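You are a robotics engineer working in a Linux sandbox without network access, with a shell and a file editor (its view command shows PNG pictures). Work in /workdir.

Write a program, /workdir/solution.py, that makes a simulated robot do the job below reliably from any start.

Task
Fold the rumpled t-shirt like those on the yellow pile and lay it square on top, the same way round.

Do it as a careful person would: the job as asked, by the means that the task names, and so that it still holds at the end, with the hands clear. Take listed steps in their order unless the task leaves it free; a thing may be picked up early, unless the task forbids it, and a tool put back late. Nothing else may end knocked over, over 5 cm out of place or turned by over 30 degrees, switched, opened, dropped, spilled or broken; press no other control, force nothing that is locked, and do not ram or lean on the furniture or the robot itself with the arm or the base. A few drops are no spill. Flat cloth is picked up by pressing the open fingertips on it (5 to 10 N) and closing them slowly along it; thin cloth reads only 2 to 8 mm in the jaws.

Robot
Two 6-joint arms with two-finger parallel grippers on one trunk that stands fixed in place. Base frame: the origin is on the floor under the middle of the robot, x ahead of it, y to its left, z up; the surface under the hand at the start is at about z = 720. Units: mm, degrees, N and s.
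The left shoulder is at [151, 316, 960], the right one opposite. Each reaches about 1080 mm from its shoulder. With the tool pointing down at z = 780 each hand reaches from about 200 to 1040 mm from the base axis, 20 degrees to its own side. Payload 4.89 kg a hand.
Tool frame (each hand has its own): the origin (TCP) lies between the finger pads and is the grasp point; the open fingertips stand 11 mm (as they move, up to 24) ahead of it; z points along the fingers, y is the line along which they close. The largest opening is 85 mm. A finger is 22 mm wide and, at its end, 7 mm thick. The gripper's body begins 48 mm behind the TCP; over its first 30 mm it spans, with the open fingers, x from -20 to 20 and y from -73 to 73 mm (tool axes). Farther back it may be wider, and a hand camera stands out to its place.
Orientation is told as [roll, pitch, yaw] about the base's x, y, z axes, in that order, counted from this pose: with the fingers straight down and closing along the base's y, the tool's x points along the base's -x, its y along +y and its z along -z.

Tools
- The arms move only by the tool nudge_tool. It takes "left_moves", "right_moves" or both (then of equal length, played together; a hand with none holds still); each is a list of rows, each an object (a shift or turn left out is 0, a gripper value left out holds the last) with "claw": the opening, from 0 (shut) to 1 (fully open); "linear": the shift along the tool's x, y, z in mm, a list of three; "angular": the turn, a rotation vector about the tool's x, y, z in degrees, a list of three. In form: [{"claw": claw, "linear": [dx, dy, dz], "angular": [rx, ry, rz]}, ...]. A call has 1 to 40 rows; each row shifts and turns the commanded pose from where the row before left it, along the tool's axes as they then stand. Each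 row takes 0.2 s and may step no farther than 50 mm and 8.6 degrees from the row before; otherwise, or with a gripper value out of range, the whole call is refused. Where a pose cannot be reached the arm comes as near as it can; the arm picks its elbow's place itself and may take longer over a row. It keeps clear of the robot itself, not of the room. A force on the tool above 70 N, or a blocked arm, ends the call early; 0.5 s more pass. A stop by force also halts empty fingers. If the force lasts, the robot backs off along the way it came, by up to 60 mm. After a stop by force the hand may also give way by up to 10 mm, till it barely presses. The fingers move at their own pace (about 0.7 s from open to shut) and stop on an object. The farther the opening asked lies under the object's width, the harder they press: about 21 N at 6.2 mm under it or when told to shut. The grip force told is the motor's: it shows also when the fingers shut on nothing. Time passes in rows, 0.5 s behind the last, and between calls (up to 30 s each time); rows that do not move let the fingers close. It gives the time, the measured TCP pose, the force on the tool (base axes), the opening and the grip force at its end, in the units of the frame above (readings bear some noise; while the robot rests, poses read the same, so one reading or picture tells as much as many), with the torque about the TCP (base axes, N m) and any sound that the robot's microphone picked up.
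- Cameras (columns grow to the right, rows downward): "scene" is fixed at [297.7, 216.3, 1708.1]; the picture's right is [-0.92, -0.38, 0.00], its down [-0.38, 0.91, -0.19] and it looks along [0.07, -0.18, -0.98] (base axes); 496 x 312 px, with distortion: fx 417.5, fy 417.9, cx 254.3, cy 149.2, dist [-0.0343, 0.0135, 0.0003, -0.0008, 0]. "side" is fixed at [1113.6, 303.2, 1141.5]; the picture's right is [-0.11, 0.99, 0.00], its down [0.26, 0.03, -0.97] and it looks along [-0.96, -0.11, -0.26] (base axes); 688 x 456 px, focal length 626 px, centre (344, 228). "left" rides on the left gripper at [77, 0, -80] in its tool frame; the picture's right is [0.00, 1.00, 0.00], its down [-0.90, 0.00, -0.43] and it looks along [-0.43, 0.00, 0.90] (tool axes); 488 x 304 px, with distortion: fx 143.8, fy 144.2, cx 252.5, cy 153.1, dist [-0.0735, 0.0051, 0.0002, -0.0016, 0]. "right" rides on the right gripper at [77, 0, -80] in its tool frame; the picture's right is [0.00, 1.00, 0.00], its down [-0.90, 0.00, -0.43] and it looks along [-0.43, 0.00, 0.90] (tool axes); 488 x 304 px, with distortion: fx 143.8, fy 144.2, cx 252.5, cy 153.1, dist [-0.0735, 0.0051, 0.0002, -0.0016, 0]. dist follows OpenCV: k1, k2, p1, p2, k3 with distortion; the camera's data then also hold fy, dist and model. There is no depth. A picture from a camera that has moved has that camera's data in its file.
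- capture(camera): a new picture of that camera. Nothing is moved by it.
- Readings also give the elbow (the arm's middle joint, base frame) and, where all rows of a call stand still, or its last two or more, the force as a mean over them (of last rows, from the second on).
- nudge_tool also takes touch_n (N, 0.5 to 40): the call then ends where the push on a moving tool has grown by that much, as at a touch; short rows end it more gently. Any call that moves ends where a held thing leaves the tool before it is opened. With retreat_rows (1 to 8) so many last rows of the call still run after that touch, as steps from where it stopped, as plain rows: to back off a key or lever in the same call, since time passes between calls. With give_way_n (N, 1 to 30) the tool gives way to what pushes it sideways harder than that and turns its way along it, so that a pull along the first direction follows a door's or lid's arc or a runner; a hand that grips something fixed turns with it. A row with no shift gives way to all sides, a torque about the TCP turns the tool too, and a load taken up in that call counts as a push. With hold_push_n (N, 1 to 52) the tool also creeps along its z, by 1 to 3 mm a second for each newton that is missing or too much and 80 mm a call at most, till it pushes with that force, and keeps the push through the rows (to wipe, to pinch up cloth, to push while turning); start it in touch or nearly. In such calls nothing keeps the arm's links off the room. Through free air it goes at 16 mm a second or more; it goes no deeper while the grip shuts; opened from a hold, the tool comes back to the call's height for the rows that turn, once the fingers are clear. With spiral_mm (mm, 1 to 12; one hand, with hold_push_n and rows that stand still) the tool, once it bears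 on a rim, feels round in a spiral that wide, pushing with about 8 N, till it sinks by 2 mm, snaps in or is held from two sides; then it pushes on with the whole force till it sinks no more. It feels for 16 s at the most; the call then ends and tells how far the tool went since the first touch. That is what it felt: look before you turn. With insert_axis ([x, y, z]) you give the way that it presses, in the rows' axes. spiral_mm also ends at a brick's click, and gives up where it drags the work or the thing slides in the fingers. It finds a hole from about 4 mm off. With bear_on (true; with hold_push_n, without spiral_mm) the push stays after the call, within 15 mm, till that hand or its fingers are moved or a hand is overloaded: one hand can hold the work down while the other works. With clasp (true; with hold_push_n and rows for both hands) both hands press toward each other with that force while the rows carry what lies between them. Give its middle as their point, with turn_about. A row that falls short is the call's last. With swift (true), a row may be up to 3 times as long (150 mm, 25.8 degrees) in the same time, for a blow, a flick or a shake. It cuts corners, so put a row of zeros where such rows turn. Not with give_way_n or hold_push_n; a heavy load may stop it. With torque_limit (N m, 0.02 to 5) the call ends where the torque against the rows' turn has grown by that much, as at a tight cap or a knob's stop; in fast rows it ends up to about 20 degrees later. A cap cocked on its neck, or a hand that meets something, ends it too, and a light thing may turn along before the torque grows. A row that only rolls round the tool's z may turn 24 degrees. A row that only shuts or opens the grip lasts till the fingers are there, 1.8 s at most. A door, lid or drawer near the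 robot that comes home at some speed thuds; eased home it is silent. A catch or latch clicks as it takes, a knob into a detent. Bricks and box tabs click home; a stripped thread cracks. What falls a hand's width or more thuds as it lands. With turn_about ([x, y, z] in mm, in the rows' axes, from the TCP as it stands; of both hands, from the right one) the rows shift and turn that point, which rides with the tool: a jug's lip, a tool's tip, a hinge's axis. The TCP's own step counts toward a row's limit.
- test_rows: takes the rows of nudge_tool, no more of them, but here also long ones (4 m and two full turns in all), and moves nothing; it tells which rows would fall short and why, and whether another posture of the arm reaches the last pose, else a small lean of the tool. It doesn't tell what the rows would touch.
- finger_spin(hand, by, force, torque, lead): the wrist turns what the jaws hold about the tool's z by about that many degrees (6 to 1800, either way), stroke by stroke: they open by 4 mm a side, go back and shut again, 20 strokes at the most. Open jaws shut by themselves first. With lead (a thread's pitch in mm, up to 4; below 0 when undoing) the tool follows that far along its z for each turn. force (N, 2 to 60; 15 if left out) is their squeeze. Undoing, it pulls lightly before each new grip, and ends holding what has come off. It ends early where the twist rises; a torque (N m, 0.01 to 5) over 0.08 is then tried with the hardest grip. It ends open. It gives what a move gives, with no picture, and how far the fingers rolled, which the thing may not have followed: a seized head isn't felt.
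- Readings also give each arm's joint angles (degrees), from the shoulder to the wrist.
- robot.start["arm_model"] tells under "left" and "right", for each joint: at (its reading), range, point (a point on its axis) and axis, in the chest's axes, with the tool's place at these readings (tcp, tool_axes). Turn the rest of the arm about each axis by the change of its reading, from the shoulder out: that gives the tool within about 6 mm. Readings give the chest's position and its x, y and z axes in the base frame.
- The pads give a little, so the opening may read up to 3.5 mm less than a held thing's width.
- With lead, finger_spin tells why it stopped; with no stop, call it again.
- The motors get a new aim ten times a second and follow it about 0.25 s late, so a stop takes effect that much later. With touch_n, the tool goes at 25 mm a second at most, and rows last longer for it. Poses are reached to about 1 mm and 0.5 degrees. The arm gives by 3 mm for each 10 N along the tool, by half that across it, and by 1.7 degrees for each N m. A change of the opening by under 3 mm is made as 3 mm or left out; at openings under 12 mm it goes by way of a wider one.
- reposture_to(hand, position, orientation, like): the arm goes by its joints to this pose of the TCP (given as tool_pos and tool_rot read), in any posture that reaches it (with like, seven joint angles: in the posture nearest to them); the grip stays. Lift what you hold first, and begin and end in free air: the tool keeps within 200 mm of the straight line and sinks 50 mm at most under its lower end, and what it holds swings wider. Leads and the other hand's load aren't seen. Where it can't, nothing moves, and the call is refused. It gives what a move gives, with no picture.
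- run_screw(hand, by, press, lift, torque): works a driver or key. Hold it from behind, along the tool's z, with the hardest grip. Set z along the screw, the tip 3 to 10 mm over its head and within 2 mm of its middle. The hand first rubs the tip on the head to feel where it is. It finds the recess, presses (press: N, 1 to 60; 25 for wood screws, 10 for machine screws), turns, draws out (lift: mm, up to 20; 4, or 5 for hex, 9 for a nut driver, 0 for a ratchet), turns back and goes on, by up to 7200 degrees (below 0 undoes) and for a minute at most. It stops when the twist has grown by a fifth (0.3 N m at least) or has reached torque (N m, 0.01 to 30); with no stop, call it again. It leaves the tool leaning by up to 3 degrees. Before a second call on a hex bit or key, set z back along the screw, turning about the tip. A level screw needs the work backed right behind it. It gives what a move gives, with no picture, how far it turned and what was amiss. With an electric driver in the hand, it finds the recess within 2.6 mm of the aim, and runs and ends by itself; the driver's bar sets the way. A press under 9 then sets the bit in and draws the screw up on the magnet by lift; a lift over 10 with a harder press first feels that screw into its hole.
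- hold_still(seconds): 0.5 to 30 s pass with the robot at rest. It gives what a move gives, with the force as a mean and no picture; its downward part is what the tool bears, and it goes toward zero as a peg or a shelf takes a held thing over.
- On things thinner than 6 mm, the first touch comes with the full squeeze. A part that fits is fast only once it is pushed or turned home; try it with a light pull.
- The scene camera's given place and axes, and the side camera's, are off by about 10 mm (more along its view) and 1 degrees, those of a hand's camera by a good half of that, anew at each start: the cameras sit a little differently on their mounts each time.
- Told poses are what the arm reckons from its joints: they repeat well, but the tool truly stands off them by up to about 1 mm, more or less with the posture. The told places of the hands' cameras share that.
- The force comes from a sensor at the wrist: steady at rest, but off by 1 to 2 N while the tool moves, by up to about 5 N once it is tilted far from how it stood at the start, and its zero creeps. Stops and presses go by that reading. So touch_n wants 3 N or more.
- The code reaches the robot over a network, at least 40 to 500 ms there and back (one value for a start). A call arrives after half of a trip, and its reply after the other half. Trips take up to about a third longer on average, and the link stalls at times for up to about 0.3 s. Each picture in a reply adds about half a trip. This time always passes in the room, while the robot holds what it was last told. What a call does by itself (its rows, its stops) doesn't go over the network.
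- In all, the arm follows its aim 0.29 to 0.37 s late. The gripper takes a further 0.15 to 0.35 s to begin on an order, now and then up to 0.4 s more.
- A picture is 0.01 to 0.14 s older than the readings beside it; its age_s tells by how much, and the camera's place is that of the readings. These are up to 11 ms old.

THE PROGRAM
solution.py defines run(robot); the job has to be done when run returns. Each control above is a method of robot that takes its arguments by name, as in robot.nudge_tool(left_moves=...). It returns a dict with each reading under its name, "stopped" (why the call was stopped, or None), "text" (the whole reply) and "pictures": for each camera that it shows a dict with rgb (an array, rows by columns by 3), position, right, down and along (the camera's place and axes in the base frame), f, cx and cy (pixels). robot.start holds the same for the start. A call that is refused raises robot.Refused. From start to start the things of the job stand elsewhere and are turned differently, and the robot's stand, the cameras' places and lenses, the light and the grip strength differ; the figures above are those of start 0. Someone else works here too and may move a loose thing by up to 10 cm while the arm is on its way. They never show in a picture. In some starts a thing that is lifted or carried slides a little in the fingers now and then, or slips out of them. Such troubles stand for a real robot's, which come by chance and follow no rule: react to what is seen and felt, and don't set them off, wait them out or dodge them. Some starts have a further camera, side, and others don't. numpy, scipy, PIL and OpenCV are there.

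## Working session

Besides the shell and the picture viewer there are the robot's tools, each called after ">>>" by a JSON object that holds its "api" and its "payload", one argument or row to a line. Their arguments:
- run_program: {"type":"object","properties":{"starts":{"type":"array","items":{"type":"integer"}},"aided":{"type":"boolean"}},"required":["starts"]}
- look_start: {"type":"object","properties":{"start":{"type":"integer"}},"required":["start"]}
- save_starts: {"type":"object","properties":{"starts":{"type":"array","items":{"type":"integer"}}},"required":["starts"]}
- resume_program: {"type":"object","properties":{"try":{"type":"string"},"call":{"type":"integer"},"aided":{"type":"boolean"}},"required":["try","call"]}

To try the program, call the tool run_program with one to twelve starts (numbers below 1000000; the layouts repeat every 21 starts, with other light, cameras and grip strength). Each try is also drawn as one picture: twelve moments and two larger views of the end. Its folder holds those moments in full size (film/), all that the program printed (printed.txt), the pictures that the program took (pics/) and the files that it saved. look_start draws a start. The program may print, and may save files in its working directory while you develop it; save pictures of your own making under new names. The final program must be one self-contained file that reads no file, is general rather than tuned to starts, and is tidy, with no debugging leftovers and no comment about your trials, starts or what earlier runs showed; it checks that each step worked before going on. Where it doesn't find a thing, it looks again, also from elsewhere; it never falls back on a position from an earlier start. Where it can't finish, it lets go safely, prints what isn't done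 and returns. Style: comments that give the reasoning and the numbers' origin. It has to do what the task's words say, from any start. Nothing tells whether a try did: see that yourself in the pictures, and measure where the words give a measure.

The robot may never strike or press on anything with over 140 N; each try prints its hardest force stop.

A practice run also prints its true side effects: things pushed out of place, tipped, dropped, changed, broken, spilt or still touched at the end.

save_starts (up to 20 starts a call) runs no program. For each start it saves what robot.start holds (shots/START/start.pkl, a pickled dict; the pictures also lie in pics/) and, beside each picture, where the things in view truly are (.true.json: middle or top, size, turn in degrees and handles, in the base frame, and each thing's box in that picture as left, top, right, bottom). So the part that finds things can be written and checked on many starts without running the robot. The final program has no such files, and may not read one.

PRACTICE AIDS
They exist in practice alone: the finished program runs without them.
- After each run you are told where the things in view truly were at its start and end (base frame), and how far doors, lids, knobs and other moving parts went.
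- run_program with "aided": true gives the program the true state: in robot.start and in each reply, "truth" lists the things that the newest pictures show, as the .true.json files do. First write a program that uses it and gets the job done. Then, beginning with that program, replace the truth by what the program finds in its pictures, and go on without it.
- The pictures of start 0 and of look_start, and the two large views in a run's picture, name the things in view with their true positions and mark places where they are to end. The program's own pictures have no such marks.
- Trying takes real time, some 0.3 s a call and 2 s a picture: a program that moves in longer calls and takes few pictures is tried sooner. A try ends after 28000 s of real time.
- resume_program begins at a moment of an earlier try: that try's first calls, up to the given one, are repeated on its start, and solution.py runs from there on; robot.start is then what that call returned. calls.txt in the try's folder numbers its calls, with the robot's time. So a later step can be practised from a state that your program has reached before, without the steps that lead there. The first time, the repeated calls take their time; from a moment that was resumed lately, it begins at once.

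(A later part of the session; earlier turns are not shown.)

View /workdir/tmp/a.png

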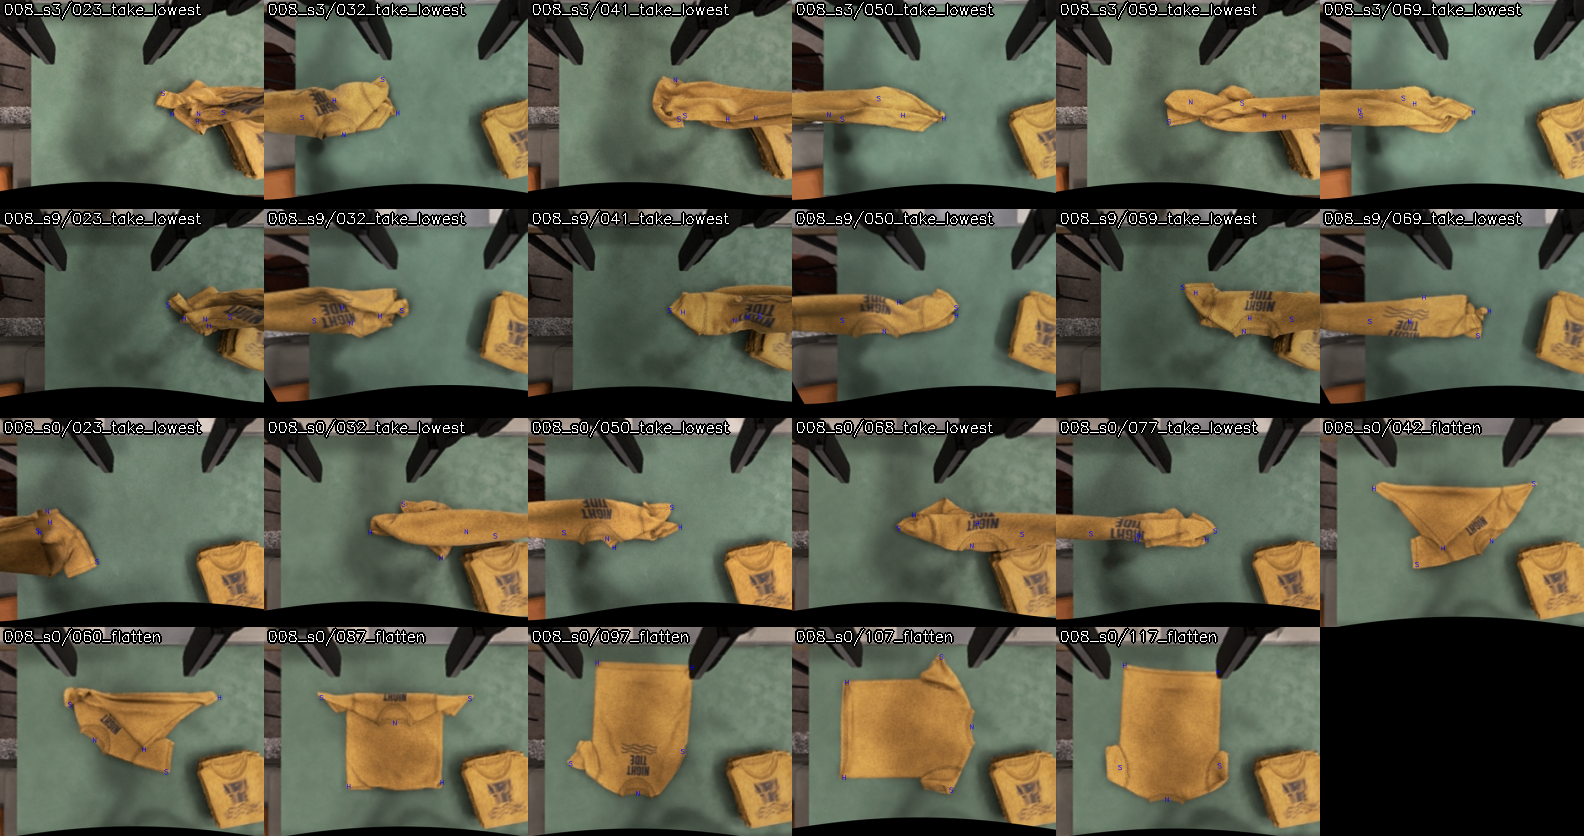

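```bash
cd /workdir && ls && wc -l src/* dev/* && cat src/a_head.py src/b_arm.py
```

```text
build.sh
dev
lib0.py
log.txt
mock.py
mont.py
pics
runs
shots
show.py
solution.py
src
start0
sumlog.py
t_cal.py
t_cls.py
t_pile.py
tmp
v.py
   79 src/a_head.py
  322 src/b_arm.py
  375 src/c_eye.py
  356 src/d_job.py
   84 dev/core0.py
  123 dev/core1.py
   24 dev/e1.py
   41 dev/e2.py
   95 dev/e3.py
    4 dev/var.py
   68 dev/wrap.py
 1571 total
"""Fold a rumpled t-shirt like those on the pile and lay it square on top.

Lengths are in mm and angles in degrees, in the robot's base frame.
"""
import itertools
from collections import namedtuple

import cv2
import numpy as np
from scipy import ndimage
from scipy.optimize import least_squares
from scipy.spatial.transform import Rotation

HANDS = ("left", "right")
SIDE = {"left": 1, "right": -1}
OTHER = {"left": "right", "right": "left"}
TABLE_Z = 720.0            # given; every pinch feels for the true height itself
CLOTH_Z = TABLE_Z + 2      # the outline of two flat layers

# The shirt lying flat, as measured in top views. They serve to recognise it;
# the folds themselves are laid out from what is measured of it and of the pile.
BODY_WIDTH = 345
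BODY_LENGTH = 480
SLEEVE_SPAN = 515
DIAGONAL = 575             # from a hem corner to the opposite sleeve's tip


class Setback(Exception):
    """A step did not work; the shirt has to be put down and looked at anew."""


class Miss(Setback):
    """A pinch took no cloth; the shirt still lies as it did."""


# ---------------------------------------------------------------- geometry

def vec(*values):
    return np.array(values, float)


def unit(v):
    return v / np.linalg.norm(v)


def bearing(v):
    return float(np.degrees(np.arctan2(v[1], v[0])))


def toward(angle):
    return vec(np.cos(np.radians(angle)), np.sin(np.radians(angle)))


def leftward(v):
    return vec(-v[1], v[0])


def wrap(angle):
    return (angle + 180) % 360 - 180


def at_height(xy, z):
    return vec(xy[0], xy[1], z)


class Frame:
    """Axes on the table: u runs towards a shirt's collar, v to the left of u."""

    def __init__(self, origin, angle):
        self.origin, self.angle = np.array(origin, float), angle
        self.u = toward(angle)
        self.v = leftward(self.u)

    def point(self, u, v):
        return self.origin + u * self.u + v * self.v

    def local(self, points):
        return (points - self.origin) @ np.array([self.u, self.v]).T


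# ---------------------------------------------------------------- the arms

FINGER_TIP = 24            # shut fingertips stand this far ahead of the TCP
TOOL_DOWN = np.diag([-1.0, 1.0, -1.0])

# A hand's waypoint: where the fingertips are, the yaw (0: closing along y, camera
# towards the robot), the lean as a rotation vector about level axes, the opening
# (None keeps it) and the least number of rows to get there.
Way = namedtuple("Way", "tip yaw lean claw rows", defaults=((0.0, 0.0), None, 1))


def lean_to(direction, angle):
    """The lean that swings the fingertips towards a level direction."""
    return -leftward(direction) * angle


def cross(a, b):
    return vec(a[1] * b[2] - a[2] * b[1], a[2] * b[0] - a[0] * b[2], a[0] * b[1] - a[1] * b[0])


def segment_gaps(a, b):
    """Least distances between all segments of a and all of b (each n x 2 x 3)."""
    p, d1 = a[:, None, 0], (a[:, 1] - a[:, 0])[:, None]
    q, d2 = b[None, :, 0], (b[:, 1] - b[:, 0])[None]
    r = p - q
    aa, ee, bb = (d1 * d1).sum(-1), (d2 * d2).sum(-1), (d1 * d2).sum(-1)
    cc, ff = (d1 * r).sum(-1), (d2 * r).sum(-1)
    s = np.clip((bb * ff - cc * ee) / np.maximum(aa * ee - bb * bb, 1e-6), 0, 1)
    t = np.clip((bb * s + ff) / ee, 0, 1)
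    s = np.clip((bb * t - cc) / aa, 0, 1)
    return np.linalg.norm(r + s[..., None] * d1 - t[..., None] * d2, axis=-1)


class Arm:
    """Closed-form posture of one arm (elbow up), to choose grips that both arms can make."""

    # Link lengths, from the joint points in robot.start["arm_model"].
    UPPER, FORE, OFFSET, WRIST, HAND = 425.0, 392.0, 134.0, 100.0, 242.0 + FINGER_TIP
    # Radii of the links listed in links(), judged from pictures of the arms.
    RADII = vec(62, 58, 46, 44, 44, 42, 22, 26)

    def __init__(self, start, hand):
        self.side = SIDE[hand]
        self.base = vec(*start["arm_model"][hand]["point"][0]) + start["chest position"]

    def heading(self, point):
        """Direction of the arm's plane when its last wrist joint is over this point."""
        d = point[:2] - self.base[:2]
        return bearing(d) + self.side * np.degrees(np.arcsin(min(1, self.OFFSET / np.linalg.norm(d))))

    def wrist(self, tip, axis):
        """The last wrist joint, the one before it, and the normal of the arm's plane."""
        outer = tip - self.HAND * axis
        normal = at_height(-self.side * leftward(toward(self.heading(outer))), 0)
        return outer, outer - self.WRIST * self.side * unit(cross(normal, axis)), normal

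    def slack(self, tip, axis):
        """How far the arm is from being fully stretched."""
        _, inner, normal = self.wrist(tip, axis)
        return self.UPPER + self.FORE - np.linalg.norm(inner - self.OFFSET * normal - self.base)

    def room(self, tip, axis):
        """How far the wrist is from being too near the shoulder, which the robot refuses at 197 mm."""
        outer, inner, _ = self.wrist(tip, axis)
        return min(np.linalg.norm(inner - self.base) - 200, np.linalg.norm((outer - self.base)[:2]) - 170)

    def orientation(self, way):
        """The tool's axes at a waypoint; too far or too near for an upright tool, it leans."""
        axes = (Rotation.from_rotvec(at_height(way.lean, 0), degrees=True)
                * Rotation.from_euler("z", way.yaw, degrees=True)).as_matrix() @ TOOL_DOWN
        outward = way.tip[:2] - self.base[:2]
        direction = unit(outward) * (1 if np.linalg.norm(outward) > 450 else -1)
        # A nearly straight elbow is slow, so leave more slack up in the air.
        wanted = np.interp(way.tip[2], [800, 900], [6, 22])
        leant = axes
        for angle in range(2, 72, 2):
            if self.slack(way.tip, leant[:, 2]) >= wanted and self.room(way.tip, leant[:, 2]) >= 25:
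                break
            leant = Rotation.from_rotvec(at_height(lean_to(direction, angle), 0), degrees=True).as_matrix() @ axes
        return leant

    def links(self, way):
        """The links as segments, and the least margin to any limit of this arm."""
        axes = self.orientation(way)
        x, y, z = axes.T
        outer, inner, normal = self.wrist(way.tip, z)
        end = inner - self.OFFSET * normal
        chord = end - self.base
        length = np.linalg.norm(chord)
        along = (length ** 2 + self.UPPER ** 2 - self.FORE ** 2) / (2 * length)
        rise = np.sqrt(max(self.UPPER ** 2 - along ** 2, 0))
        elbow = self.base + unit(chord) * along + self.side * cross(normal, unit(chord)) * rise
        shift = self.OFFSET * normal
        tcp = way.tip - FINGER_TIP * z
        segments = np.array([
            (self.base, self.base + shift), (self.base + shift, elbow + shift), (elbow, end),
            (end, inner), (inner, outer), (outer, tcp - 75 * z),
            (tcp - 45 * z - 45 * y, tcp - 45 * z + 45 * y), (tcp - 110 * z, tcp - 85 * z + 80 * x)])
        # The last joint ends at 175 degrees either way; the yaw tells which turn it is on.
        reference = unit(outer - inner)
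        spin = np.degrees(np.arctan2(cross(-x, reference) @ z, -x @ reference))
        upright = way.yaw - self.heading(outer)
        spin = upright + wrap(spin - upright)
        return segments, min(3 * (170 - abs(spin)), 2 * self.room(way.tip, z), 10 * self.slack(way.tip, z))


def blend(a, b, t):
    return Way(a.tip + (b.tip - a.tip) * t, a.yaw + (b.yaw - a.yaw) * t,
               vec(*a.lean) + (vec(*b.lean) - a.lean) * t, b.claw)


class Hands:
    """Moves both hands along waypoints and keeps the newest readings."""

    def __init__(self, robot):
        self.robot, self.state = robot, robot.start
        self.arms = {h: Arm(robot.start, h) for h in HANDS}
        self.held = set()
        self.at = {}
        for h in HANDS:
            self.adopt(h, self.arms[h].heading(self.tip(h)))

    def axes(self, h):
        return Rotation.from_euler("xyz", self.state[h + "_tool_rot"], degrees=True).as_matrix() @ TOOL_DOWN

    def tip(self, h):
        return self.state[h + "_tool_pos"] + FINGER_TIP * self.axes(h)[:, 2]

    def adopt(self, h, near_yaw):
        """Take the measured pose as the hand's waypoint, as after a stop."""
        axes = self.axes(h)
        normal = cross(vec(0, 0, -1), axes[:, 2])
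        lean = normal / max(np.linalg.norm(normal), 1e-9) * np.degrees(np.arccos(np.clip(-axes[2, 2], -1, 1)))
        upright = Rotation.from_rotvec(-lean, degrees=True).as_matrix() @ axes
        self.at[h] = Way(self.tip(h), near_yaw + wrap(bearing(-upright[:, 0]) - near_yaw), lean[:2])

    def margin(self, tracks, spacing=120):
        """Least margin to joint limits and between the arms; a hand with no track stays."""
        count = max(map(len, tracks.values()))
        full = {h: list(tracks.get(h, [self.at[h]])) for h in HANDS}
        for track in full.values():
            track += track[-1:] * (count - len(track))
        least = np.inf
        for i in range(count):
            legs = {h: (full[h][max(i - 1, 0)], full[h][i]) for h in HANDS}
            steps = 1 + int(max(max(np.linalg.norm(b.tip - a.tip), 2 * abs(b.yaw - a.yaw))
                                for a, b in legs.values()) / spacing)
            for step in range(1, steps + 1):
                (one, m1), (two, m2) = (self.arms[h].links(blend(*legs[h], step / steps)) for h in HANDS)
                gaps = segment_gaps(one, two) - Arm.RADII[:, None] - Arm.RADII[None]
                least = min(least, m1, m2, gaps.min())
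        return least

    def rows(self, tracks, step):
        """Cut waypoints into rows; the hands reach their waypoints together."""
        rows = {h: [] for h in tracks}
        now = {h: (self.at[h]._replace(tip=self.tip(h)), self.axes(h)) for h in tracks}
        for i in range(max(map(len, tracks.values()))):
            goals = {h: track[min(i, len(track) - 1)] for h, track in tracks.items()}
            count = 1
            for h, goal in goals.items():
                way, axes = now[h]
                turn = Rotation.from_matrix(axes.T @ self.arms[h].orientation(goal)).magnitude()
                count = max(count, goal.rows, np.ceil(np.linalg.norm(goal.tip - way.tip) / step),
                            np.ceil(max(np.degrees(turn), abs(goal.yaw - way.yaw)) / 8))
            for h, goal in goals.items():
                way, axes = now[h]
                for j in range(1, int(count) + 1):
                    aim = self.arms[h].orientation(blend(way, goal, j / count))
                    turn = Rotation.from_matrix(axes.T @ aim).as_rotvec(degrees=True)
                    turn *= min(1, 8.5 / max(np.linalg.norm(turn), 1e-9))
                    turned = axes @ Rotation.from_rotvec(turn, degrees=True).as_matrix()
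                    shift = (goal.tip - way.tip) / count - FINGER_TIP * (turned[:, 2] - axes[:, 2])
                    row = {"linear": (axes.T @ shift).tolist(), "angular": turn.tolist()}
                    if goal.claw is not None:
                        row["claw"] = float(goal.claw)
                    rows[h].append(row)
                    axes = turned
                now[h] = goal, axes
        return rows

    def send(self, rows, **options):
        self.state = self.robot.nudge_tool(**{h + "_moves": r for h, r in rows.items()}, **options)
        return self.state["stopped"] or ("out of reach" if "out of reach" in self.state["text"] else None)

    def move(self, tracks, step=45, **options):
        """Play the tracks. Any stop but an asked-for touch, or an emptied hand, is a setback."""
        rows = self.rows(tracks, step)
        before = {h: self.at[h].yaw for h in tracks}
        total, trouble = len(next(iter(rows.values()))), None
        for first in range(0, total, 40):
            trouble = self.send({h: r[first:first + 40] for h, r in rows.items()}, **options)
            if trouble:
                break
        for h, track in tracks.items():
            if trouble:
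                self.adopt(h, self.arms[h].heading(self.tip(h)) if abs(track[-1].yaw - before[h]) > 90 else before[h])
            else:
                self.at[h] = track[-1]._replace(claw=None, rows=1)
        if trouble and not ("touch_n" in options and "as much as was asked" in trouble):
            raise Setback(trouble)
        if not all(map(self.has_cloth, self.held)):
            raise Setback("the cloth has left a hand")
        return bool(trouble)

    def has_cloth(self, h):
        # One layer reads 0.8 mm, empty jaws 0.
        return self.state[h + "_opening"] > 0.5

    def shifted(self, h, xy=(0, 0), z=0, **changes):
        return self.at[h]._replace(tip=self.at[h].tip + at_height(xy, z), **changes)

    def parked(self, h):
        """High on the hand's own side, out of the other arm's way and view."""
        return Way(vec(380, 440 * SIDE[h], 1060), 0.0, claw=1.0)

    def travel(self, goals):
        """Take empty hands to their goals, by a way on which the arms clear each other."""
        moving = list(goals)
        raised = {h: self.shifted(h, z=max(0, min(900, goals[h].tip[2]) - self.at[h].tip[2])) for h in moving}
        routes = [{h: [goals[h]] for h in moving}]
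        for first in moving if len(moving) == 2 else []:
            second = OTHER[first]
            routes.append({first: [goals[first]] * 2, second: [raised[second], goals[second]]})
            routes.append({first: [raised[first], goals[first], goals[first]],
                           second: [self.parked(second), self.parked(second), goals[second]]})
        routes.append({h: [self.parked(h), goals[h]] for h in moving})
        best, best_margin = None, -np.inf
        ends = min(self.margin({h: [goals[h]] for h in moving}), self.margin({h: [raised[h]] for h in moving}))
        for route in routes:
            margin = self.margin({h: [raised[h]] + route[h] for h in moving}, spacing=60)
            if margin > best_margin:
                best, best_margin = route, margin
            if margin >= min(30, ends - 2):
                break
        rise = any(raised[h].tip[2] > self.at[h].tip[2] + 20 for h in moving)
        self.move({h: [raised[h]] * rise + best[h] for h in moving})

    def assign(self, choices):
        """Of several sets of strokes, the best set with a hand for each stroke, and its margin.

        A stroke is a list of waypoints that begins with a pinch. Half a turn of the
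        tool gives the same pinch, which keeps the cameras and the last joints clear.
        """
        best, best_score, best_margin = None, -np.inf, -np.inf
        for rank, strokes in enumerate(choices):
            for hands in itertools.permutations(HANDS, len(strokes)):
                options = [self.turnings(h, stroke) for h, stroke in zip(hands, strokes)]
                for picked in itertools.product(*options):
                    cost = 3 * rank + sum(c for _, c in picked)
                    if 40 - cost <= best_score:
                        continue
                    tracks = {h: [self.at[h] if h in self.held else self.parked(h)] for h in HANDS}
                    tracks.update({h: track for h, (track, _) in zip(hands, picked)})
                    margin = self.margin(tracks)
                    if min(margin, 40) - cost > best_score:
                        best, best_score, best_margin = {h: tracks[h] for h in hands}, min(margin, 40) - cost, margin
        return best, best_margin

    def turnings(self, h, stroke):
        """The stroke in each half turn that the last joint allows, with a cost for awkwardness."""
        arm, found = self.arms[h], []
        spins = np.array([way.yaw - arm.heading(way.tip) for way in stroke])
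        # A pinch needs both fingertips on the cloth, so the tool should not have to lean for it.
        lean = np.degrees(np.arccos(min(1, -arm.orientation(stroke[0]._replace(lean=(0, 0)))[2, 2])))
        for offset in range(-360, 361, 180):
            if h not in self.held and abs(spins + offset).max() < 168:
                cost = 1.5 * lean + 0.03 * abs(spins[0] + offset) + 0.01 * np.linalg.norm(stroke[0].tip - arm.base)
                found.append(([way._replace(yaw=way.yaw + offset) for way in stroke], cost))
        return found

    def pinch(self, spots, width, sweep=(0, 0)):
        """Press the part-open fingertips on the cloth at each hand's waypoint and shut them.

        The hands shift by sweep meanwhile: by half the width, one finger stands still
        and holds the shirt in place while the other gathers its edge.
        """
        claw = width / 85
        self.travel({h: way._replace(tip=way.tip + vec(0, 0, 100), claw=claw) for h, way in spots.items()})
        self.move({h: [way] for h, way in spots.items()})
        rows = {}
        for h in spots:
            shift = {"linear": (self.axes(h).T @ at_height(sweep, 0) / 6).tolist()} if any(sweep) else {}
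            rows[h] = [{}] * 2 + [dict(shift, claw=float(c)) for c in np.linspace(claw, 0, 7)[1:]] + [{}] * 3 * any(sweep)
        # 7 N is the middle of the push that the task names for flat cloth.
        trouble = self.send(rows, hold_push_n=7)
        for h in spots:
            self.at[h] = self.at[h]._replace(tip=self.tip(h))
        if trouble or not all(map(self.has_cloth, spots)):
            self.release(spots, width=width)
            raise Miss(trouble or "a pinch took no cloth")
        self.held |= set(spots)

    def release(self, hands, onward=(0, 0), width=24, rise=70):
        """Open and leave. Going onward, the trailing finger brushes the pinched edge flat."""
        self.held -= set(hands)
        self.move({h: [self.shifted(h, claw=width / 85, rows=4), self.shifted(h, onward, rows=3 * any(onward)),
                       self.shifted(h, onward, rise)] for h in hands})

    def spaced(self, span):
        """Waypoints that put the hands this far apart about their present middle."""
        gap = self.at["left"].tip - self.at["right"].tip
        shift = unit(gap) * (span - np.linalg.norm(gap)) / 2
        return {h: [self.at[h]._replace(tip=self.at[h].tip + SIDE[h] * shift)] for h in HANDS}

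    def span(self):
        return np.linalg.norm(self.tip("left") - self.tip("right"))

    def tauten(self, limit):
        """Part the hands till the cloth pulls, ease off, and give the taut span.

        3 N is the least that the wrist feels; a pinch slips at about 15 N.
        """
        self.move(self.spaced(limit), touch_n=3)
        span = self.span()
        self.move(self.spaced(span - 12))
        return span

    def capture(self, camera):
        return self.robot.capture(camera=camera)["pictures"][camera]
```

```bash
cd /workdir && cat src/c_eye.py
```

```text
# ---------------------------------------------------------------- pictures

CELL = 2.0                 # of the top view; a hand camera resolves about 3 mm at the table
GRID = np.stack(np.meshgrid(np.arange(100, 1400, CELL), np.arange(-900, 900, CELL), indexing="ij"), -1)


def project(view, points):
    """Pixel places of base-frame points, with the lens's distortion."""
    c = (points - view["position"]) @ np.array([view["right"], view["down"], view["along"]]).T
    depth = np.maximum(c[..., 2], 1e-3)
    x, y = c[..., 0] / depth, c[..., 1] / depth
    k1, k2, p1, p2, k3 = view.get("dist", np.zeros(5))
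    r2 = np.minimum(x * x + y * y, 100)
    radial = 1 + r2 * (k1 + r2 * (k2 + r2 * k3))
    column = view["f"] * (x * radial + 2 * p1 * x * y + p2 * (r2 + 2 * x * x)) + view["cx"]
    row = view.get("fy", view["f"]) * (y * radial + p1 * (r2 + 2 * y * y) + 2 * p2 * x * y) + view["cy"]
    return np.where((r2 < 9)[..., None], np.stack([column, row], -1), -1000.0)


def on_plane(xy, z):
    return np.concatenate([xy, np.full(xy.shape[:-1] + (1,), z)], -1)


def sample(view, pixels):
    return cv2.remap(view["rgb"], pixels.astype(np.float32), None, cv2.INTER_CUBIC).astype(np.float32)


def top_view(view, z, places=GRID):
    """The picture as it falls on the level plane at height z."""
    return sample(view, project(view, on_plane(places, z)))


def remounted(view, error):
    """The view with its camera turned and shifted on the mount (camera axes)."""
    axes = np.array([view["right"], view["down"], view["along"]])
    right, down, along = Rotation.from_rotvec(error[:3], degrees=True).as_matrix().T @ axes
    return dict(view, right=right, down=down, along=along, position=view["position"] + error[3:] @ axes)


# Ratios of the colour channels hold in light and shade. The cloth has red 1.2 to
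# 1.5 times green and blue under half of green; the table has red under 0.9 of green.

def is_cloth(rgb):
    r, g, b = np.moveaxis(rgb + 1, -1, 0)
    return (r > 1.06 * g) & (g > 0.56 * r) & (b < 0.64 * g) & (r > 30)


def is_table(rgb):
    r, g, b = np.moveaxis(rgb + 1, -1, 0)
    return (g > 1.06 * r) & (g > 0.93 * b) & (g > 30)


def ink(rgb):
    """0 on plain cloth, about 1 on the dark print, which is as blue as it is green."""
    return np.clip(((rgb[..., 2] + 5) / (rgb[..., 1] + 5) - 0.5) / 0.4, 0, 1)


def patches(mask, least_area):
    """The mask's separate patches with their holes filled, largest first."""
    count, labels, stats, _ = cv2.connectedComponentsWithStats(mask.astype(np.uint8), connectivity=4)
    order = sorted(range(1, count), key=lambda i: -stats[i, 4])
    found = []
    for i in order:
        if stats[i, 4] * CELL ** 2 >= least_area:
            filled = np.zeros(mask.shape, np.uint8)
            contours, _ = cv2.findContours((labels == i).astype(np.uint8), cv2.RETR_EXTERNAL, cv2.CHAIN_APPROX_NONE)
            found.append(cv2.drawContours(filled, contours, -1, 1, -1) > 0)
    return found


def opened(mask, size):
    kernel = cv2.getStructuringElement(cv2.MORPH_ELLIPSE, (size, size))
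    return cv2.morphologyEx(mask.astype(np.uint8), cv2.MORPH_OPEN, kernel) > 0


def polygon_mask(corners):
    """The cells inside the convex hull of some points."""
    cells = np.round((corners - GRID[0, 0]) / CELL)[:, ::-1].astype(np.int32)
    return cv2.fillConvexPoly(np.zeros(GRID.shape[:2], np.uint8), cv2.convexHull(cells), 1) > 0


class Table:
    """The green top as a rectangle: its turn, and its four edges in its own axes."""

    def __init__(self, views):
        votes = sum(opened(is_table(top_view(v, TABLE_Z)), 5).astype(int) for v in views)
        tops = patches(votes > 0, 200 * 200)
        if not tops:
            raise Setback("no table in sight")
        points = GRID[tops[0]][::7]
        turn = cv2.minAreaRect(points.astype(np.float32))[2]
        self.angle = (turn + 45) % 90 - 45
        local = Frame((0, 0), self.angle).local(points)
        self.edges = np.concatenate([np.percentile(local, 0.3, 0), np.percentile(local, 99.7, 0)])

    def corners(self, inset=0):
        x0, y0, x1, y1 = self.edges + inset * vec(1, 1, -1, -1)
        frame = Frame((0, 0), self.angle)
        return np.array([frame.point(x, y) for x, y in ((x0, y0), (x1, y0), (x1, y1), (x0, y1))])

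    def inset_of(self, points):
        """How far points lie inside the nearest edge."""
        local = Frame((0, 0), self.angle).local(points)
        return np.minimum(local - self.edges[:2], self.edges[2:] - local).min(-1)

    def edge_points(self, angle, edges, which, along, outward=0.0):
        """Points on the edges; which is 0 to 3 for the least x and y, then the greatest."""
        across = edges[which] + np.where(which < 2, -1, 1) * outward
        x, y = np.where(which % 2 == 0, across, along), np.where(which % 2 == 0, along, across)
        frame = Frame((0, 0), angle)
        return on_plane(x[:, None] * frame.u + y[:, None] * frame.v, TABLE_Z)

    def find_edges(self, view, reach):
        """Where the green ends in a picture, looking up to reach pixels across each edge."""
        spans = [np.arange(self.edges[1 - k % 2] + 40, self.edges[3 - k % 2] - 40, 12) for k in range(4)]
        which, along = np.repeat(range(4), list(map(len, spans))), np.concatenate(spans)
        pixels = project(view, self.edge_points(self.angle, self.edges, which, along))
        tangent = project(view, self.edge_points(self.angle, self.edges, which, along + 1)) - pixels
        outward = project(view, self.edge_points(self.angle, self.edges, which, along, 1)) - pixels
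        normal = tangent[:, ::-1] * (1, -1) / np.maximum(np.linalg.norm(tangent, axis=1), 1e-9)[:, None]
        scale = (normal * outward).sum(1)
        normal *= np.sign(scale)[:, None]
        offsets = np.arange(-reach - 3, reach + 3.01, 0.25)
        lines = pixels[:, None] + normal[:, None] * offsets[:, None]
        height, width = view["rgb"].shape[:2]
        usable = (abs(scale) > 0.12) & ((lines > 2) & (lines < (width - 3, height - 3))).all((1, 2))
        colours = sample(view, lines)
        green = is_table(colours)
        found = []
        for i in np.flatnonzero(usable & green[:, :12].all(1) & ~green[:, -8:].any(1)):
            end = int(np.clip(np.argmin(green[i]), 12, len(offsets) - 13))
            inside, outside = colours[i, end - 12:end - 8].mean(0), colours[i, end + 8:end + 12].mean(0)
            change = outside - inside
            if is_cloth(outside) or np.linalg.norm(change) < 25:
                continue
            # The share of the way that still has the inner colour gives the edge within a pixel.
            share = np.clip((colours[i, end - 10:end + 11] - inside) @ change / (change @ change), 0, 1)
            place = offsets[end + 10] + 0.125 - 0.25 * share.sum()
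            found.append((which[i], along[i], *(pixels[i] + place * normal[i]), *normal[i]))
        return np.array(found).reshape(-1, 6)

    def calibrate(self, views):
        """Fit the edges and both hand cameras' mounting errors to views from several poses.

        The told places are off by some 5 mm and half a degree, which makes up to
        12 mm at the table: too much to pinch a hem by its last 10 mm.
        """
        x = np.concatenate([np.zeros(12), [self.angle], self.edges])
        spread = np.tile([0.6] * 3 + [6.0] * 3, 2)

        def mounts(x):
            return {"left": x[:6], "right": x[6:12]}

        def misses(x):
            parts = [x[:12] / spread, (x[13:] - self.edges) / 100]
            for (h, view), e in zip(views, seen):
                points = self.edge_points(x[12], x[13:], e[:, 0].astype(int), e[:, 1])
                # Neighbouring edge points share their errors, hence the light weight.
                parts.append(((project(remounted(view, mounts(x)[h]), points) - e[:, 2:4]) * e[:, 4:]).sum(1) / 0.8)
            return np.concatenate(parts)

        for reach in (9, 5, 2.5):
            seen = [self.find_edges(remounted(view, mounts(x)[h]), reach) for h, view in views]
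            x = least_squares(misses, x, loss=table_loss, x_scale=np.r_[spread, 0.5, [5] * 4], max_nfev=25).x
            self.angle, self.edges = x[12], x[13:]
        return mounts(x)


def table_loss(squares):
    """Cauchy loss for edge points, as fingers and arms hide edges; plain for the 16 priors."""
    loss = np.array([np.log1p(squares), 1 / (1 + squares), -1 / (1 + squares) ** 2])
    loss[:, :16] = [squares[:16], np.ones(16), np.zeros(16)]
    return loss


class Pile:
    """The top shirt of the pile: a frame at its middle, its size and its height."""

    def __init__(self, frame, length, width, top):
        self.frame, self.length, self.width, self.top = frame, length, width, top

    def corners(self, grown=0):
        return np.array([self.frame.point(a * (self.length / 2 + grown), b * (self.width / 2 + grown))
                         for a, b in ((1, 1), (1, -1), (-1, -1), (-1, 1))])

    def distance(self, points):
        beyond = abs(self.frame.local(points)) - (self.length / 2, self.width / 2)
        return np.linalg.norm(np.maximum(beyond, 0), axis=-1) + np.minimum(beyond.max(-1), 0)

    def cover(self, view, grown=12):
        """The cells of the table that the pile hides in a view."""
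        eye = view["position"]
        foot = self.corners(grown)
        top = eye[:2] + (foot - eye[:2]) * (eye[2] - CLOTH_Z) / (eye[2] - self.top)
        return polygon_mask(np.concatenate([foot, top]))


def local_grid(frame, reach):
    steps = np.arange(-reach, reach + 1, CELL)
    u, v = np.meshgrid(steps, steps, indexing="ij")
    return u, v, frame.origin + u[..., None] * frame.u + v[..., None] * frame.v


def print_height(first, second, middle):
    """The height at which two views of a print agree best."""
    places = local_grid(Frame(middle, 0), 80)[2]
    heights = np.arange(TABLE_Z, TABLE_Z + 160, 2)
    scores = []
    for z in heights:
        # The places slide along the first view's rays, so that they stay on the print.
        eye = first["position"]
        shifted = eye[:2] + (places - eye[:2]) * (eye[2] - z) / (eye[2] - CLOTH_Z)
        a, b = (top_view(view, z, shifted)[..., 0].ravel() for view in (first, second))
        scores.append(np.corrcoef(a, b)[0, 1] if min(a.std(), b.std()) > 1 else 0)
    return heights[np.argmax(scores)], max(scores)


def find_print(view, z, frame, angles):
    """The frame of the print near a frame's origin, trying these angles, and how well it matches.

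    As seen on the pile, the print is a dark block of letters, 75 by 64 mm, with
    paler waves, 36 by 116 mm, on its side away from the collar.
    """
    u, v, _ = local_grid(frame, 74)
    pattern = ((abs(u - 22) < 37) & (abs(v) < 28 + 0.17 * u)) + 0.55 * ((abs(u + 43) < 18) & (abs(v) < 58))
    pattern = cv2.GaussianBlur(pattern.astype(np.float32), (0, 0), 2)
    best, best_match = None, -1
    for angle in angles:
        turned = Frame(frame.origin, wrap(angle))
        red = top_view(view, z, local_grid(turned, 74 + 36)[2])[..., 0]
        _, match, _, (column, row) = cv2.minMaxLoc(cv2.matchTemplate(-red, pattern, cv2.TM_CCOEFF_NORMED))
        if match > best_match:
            best, best_match = Frame(turned.point(row * CELL - 36, column * CELL - 36), turned.angle), match
    return best, best_match


def measure_pile(view, near, top):
    """The pile in a view from above, or None if no printed rectangle lies there."""
    image = top_view(view, top - 8)      # its outline lies half a shirt's thickness lower
    found = [p for p in patches(opened(is_cloth(image), 3), 150 * 150)
             if np.linalg.norm(GRID[p].mean(0) - near) < 160]
    if not found:
        return None
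    points = GRID[found[0]]
    turn = cv2.minAreaRect(points.astype(np.float32))[2]
    emblem, match = find_print(view, top, Frame(points.mean(0), 0), turn + 90 * np.arange(4))
    frame, length, width = fit_box(points, Frame(points.mean(0), emblem.angle))
    if match < 0.6 or not 0.85 < len(points) * CELL ** 2 / (length * width) < 1.1:
        return None
    return Pile(frame, length, width, top)


def edge_profile(local, axis, sign, places, width=10):
    """How far a patch reaches along one axis, in bands across the other."""
    reach = np.full(len(places), np.nan)
    for i, place in enumerate(places):
        band = local[abs(local[:, 1 - axis] - place) <= width / 2, axis] * sign
        if len(band):
            reach[i] = np.percentile(band, 100 * max(0, 1 - 0.25 * width / CELL / len(band))) + CELL / 2
    return sign * reach


def slope_of(places, values):
    """Median slope between points half the range apart: steady against a dent."""
    half = len(places) // 2
    return np.nanmedian((values[half:2 * half] - values[:half]) / (places[half:2 * half] - places[:half]))


def fit_box(points, frame):
    """Square a frame to a folded shirt's sides and foot; gives it with length and width."""
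    for _ in range(2):
        local = frame.local(points)
        low, high = np.percentile(local, 1, 0), np.percentile(local, 99, 0)
        us, vs = (np.linspace(low[k] + 30, high[k] - 30, 16) for k in (0, 1))
        sides = [edge_profile(local, 1, s, us) for s in (-1, 1)]
        ends = [edge_profile(local, 0, s, vs) for s in (-1, 1)]
        slope = (slope_of(us, sides[0]) + slope_of(us, sides[1]) - slope_of(vs, ends[0])) / 3
        (v0, v1), (u0, u1) = np.nanmedian(sides, 1), np.nanmedian(ends, 1)
        frame = Frame(frame.point((u0 + u1) / 2, (v0 + v1) / 2), frame.angle + np.degrees(np.arctan(slope)))
    return frame, u1 - u0, v1 - v0


class Outline:
    """The loose shirt as seen from above."""

    def __init__(self, mask, image):
        self.points = GRID[mask]
        self.area = len(self.points) * CELL ** 2
        self.middle = self.points.mean(0)
        self.hull = cv2.convexHull(self.points.astype(np.float32))[:, 0].astype(float)
        # Letters cut by a fold leave notches in the mask; the outline's own blur looks like ink.
        inner = cv2.morphologyEx(mask.astype(np.uint8), cv2.MORPH_CLOSE, np.ones((15, 15), np.uint8))
        inner = (cv2.erode(inner, np.ones((7, 7), np.uint8)) > 0) & ~is_table(image)
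        self.print = GRID[inner & (ink(image) > 0.4)]
        self.print_area = len(self.print) * CELL ** 2

    def inside(self, tip, radius=28):
        """The middle of the cloth round a point of the outline: a place to pinch."""
        return self.points[np.linalg.norm(self.points - tip, axis=1) < radius].mean(0)

    def farthest(self, direction):
        return self.hull[np.argmax(self.hull @ direction)]

    def corner(self, frame, end, side, along, across):
        """The place that lies so far inside a corner; end and side are the signs of its u and v."""
        local = frame.local(self.points) * (end, side)
        u, v = local[np.argmax(local.sum(1))]
        u_edge = local[abs(local[:, 1] - (v - across)) < 9, 0].max() + CELL / 2
        v_edge = local[abs(local[:, 0] - (u - along)) < 9, 1].max() + CELL / 2
        return frame.point(end * (u_edge - along), side * (v_edge - across))

    def ends(self):
        gaps = np.linalg.norm(self.hull[:, None] - self.hull, axis=2)
        return self.hull[list(np.unravel_index(gaps.argmax(), gaps.shape))]

    def sleeves(self):
        """Both sleeves' tips, if the shirt lies folded along its diagonal.

        The free sleeve then stands some 280 mm off the fold, a third of the way
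        from the hem corner; the other sleeve is the fold's far end.
        """
        a, b = self.ends()
        length = np.linalg.norm(b - a)
        along = unit(b - a)
        across = leftward(along) * np.sign((self.middle - a) @ leftward(along))
        depth = (self.points - a) @ across
        if length < DIAGONAL - 70 or not 200 < depth.max() < 350 or depth.min() < -70:
            return None
        if (self.points[depth > depth.max() - 40].mean(0) - a) @ along > length / 2:
            a, b, along = b, a, -along
        free = self.farthest(across - 0.6 * along)
        if not SLEEVE_SPAN - 110 < np.linalg.norm(free - b) < SLEEVE_SPAN + 40:
            return None
        return self.inside(free, 34), self.inside(b, 40)

    def hem(self):
        """A frame at the middle of the hem, if the lower body lies open."""
        corners = cv2.approxPolyDP(self.hull.astype(np.float32), 8, True)[:, 0].astype(float)
        us, vs = np.arange(35, 200, 12.0), np.arange(-130, 131, 13.0)
        best, least = None, 9.0
        for a, b in itertools.combinations(corners, 2):
            if abs(np.linalg.norm(b - a) - BODY_WIDTH) > 45:
                continue
            inward = leftward(unit(b - a))
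            frame = Frame((a + b) / 2, bearing(inward * np.sign((self.middle - a) @ inward)))
            if frame.local(self.hull)[:, 0].min() < -35:
                continue
            for _ in range(3):
                local = frame.local(self.points)
                right, left = (edge_profile(local, 1, s, us) for s in (-1, 1))
                foot = edge_profile(local, 0, -1, vs)
                if np.isnan(np.r_[left, right, foot]).any():
                    break
                slope = (slope_of(us, left) + slope_of(us, right) - slope_of(vs, foot)) / 3
                frame = Frame(frame.point(np.median(foot), np.median(left + right) / 2 - slope * us.mean()),
                              frame.angle + np.degrees(np.arctan(slope)))
            else:
                width = np.median(left - right)
                miss = max(left.std(), right.std(), foot.std(), abs(width - BODY_WIDTH) / 4)
                if miss < least:
                    best, least = frame, miss
        return best


    def is_spread(self, hem):
        """Whether collar, shoulders and both sleeves lie out as well."""
        u, v = hem.local(self.points).T
        return (u.max() > BODY_LENGTH - 35 and min(v.max(), -v.min()) > SLEEVE_SPAN / 2 - 45
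                and all((u[abs(v - side * 120) < 10] > BODY_LENGTH - 75).any() for side in (1, -1)))

    def is_face_up(self, hem):
        """A collar that has flopped over hides the print on the front, and shows its top row on the back."""
        flopped = hem.local(self.hull)[:, 0].max() < BODY_LENGTH - 70
        return self.print_area > 1800 or (flopped and self.print_area < 150)
```

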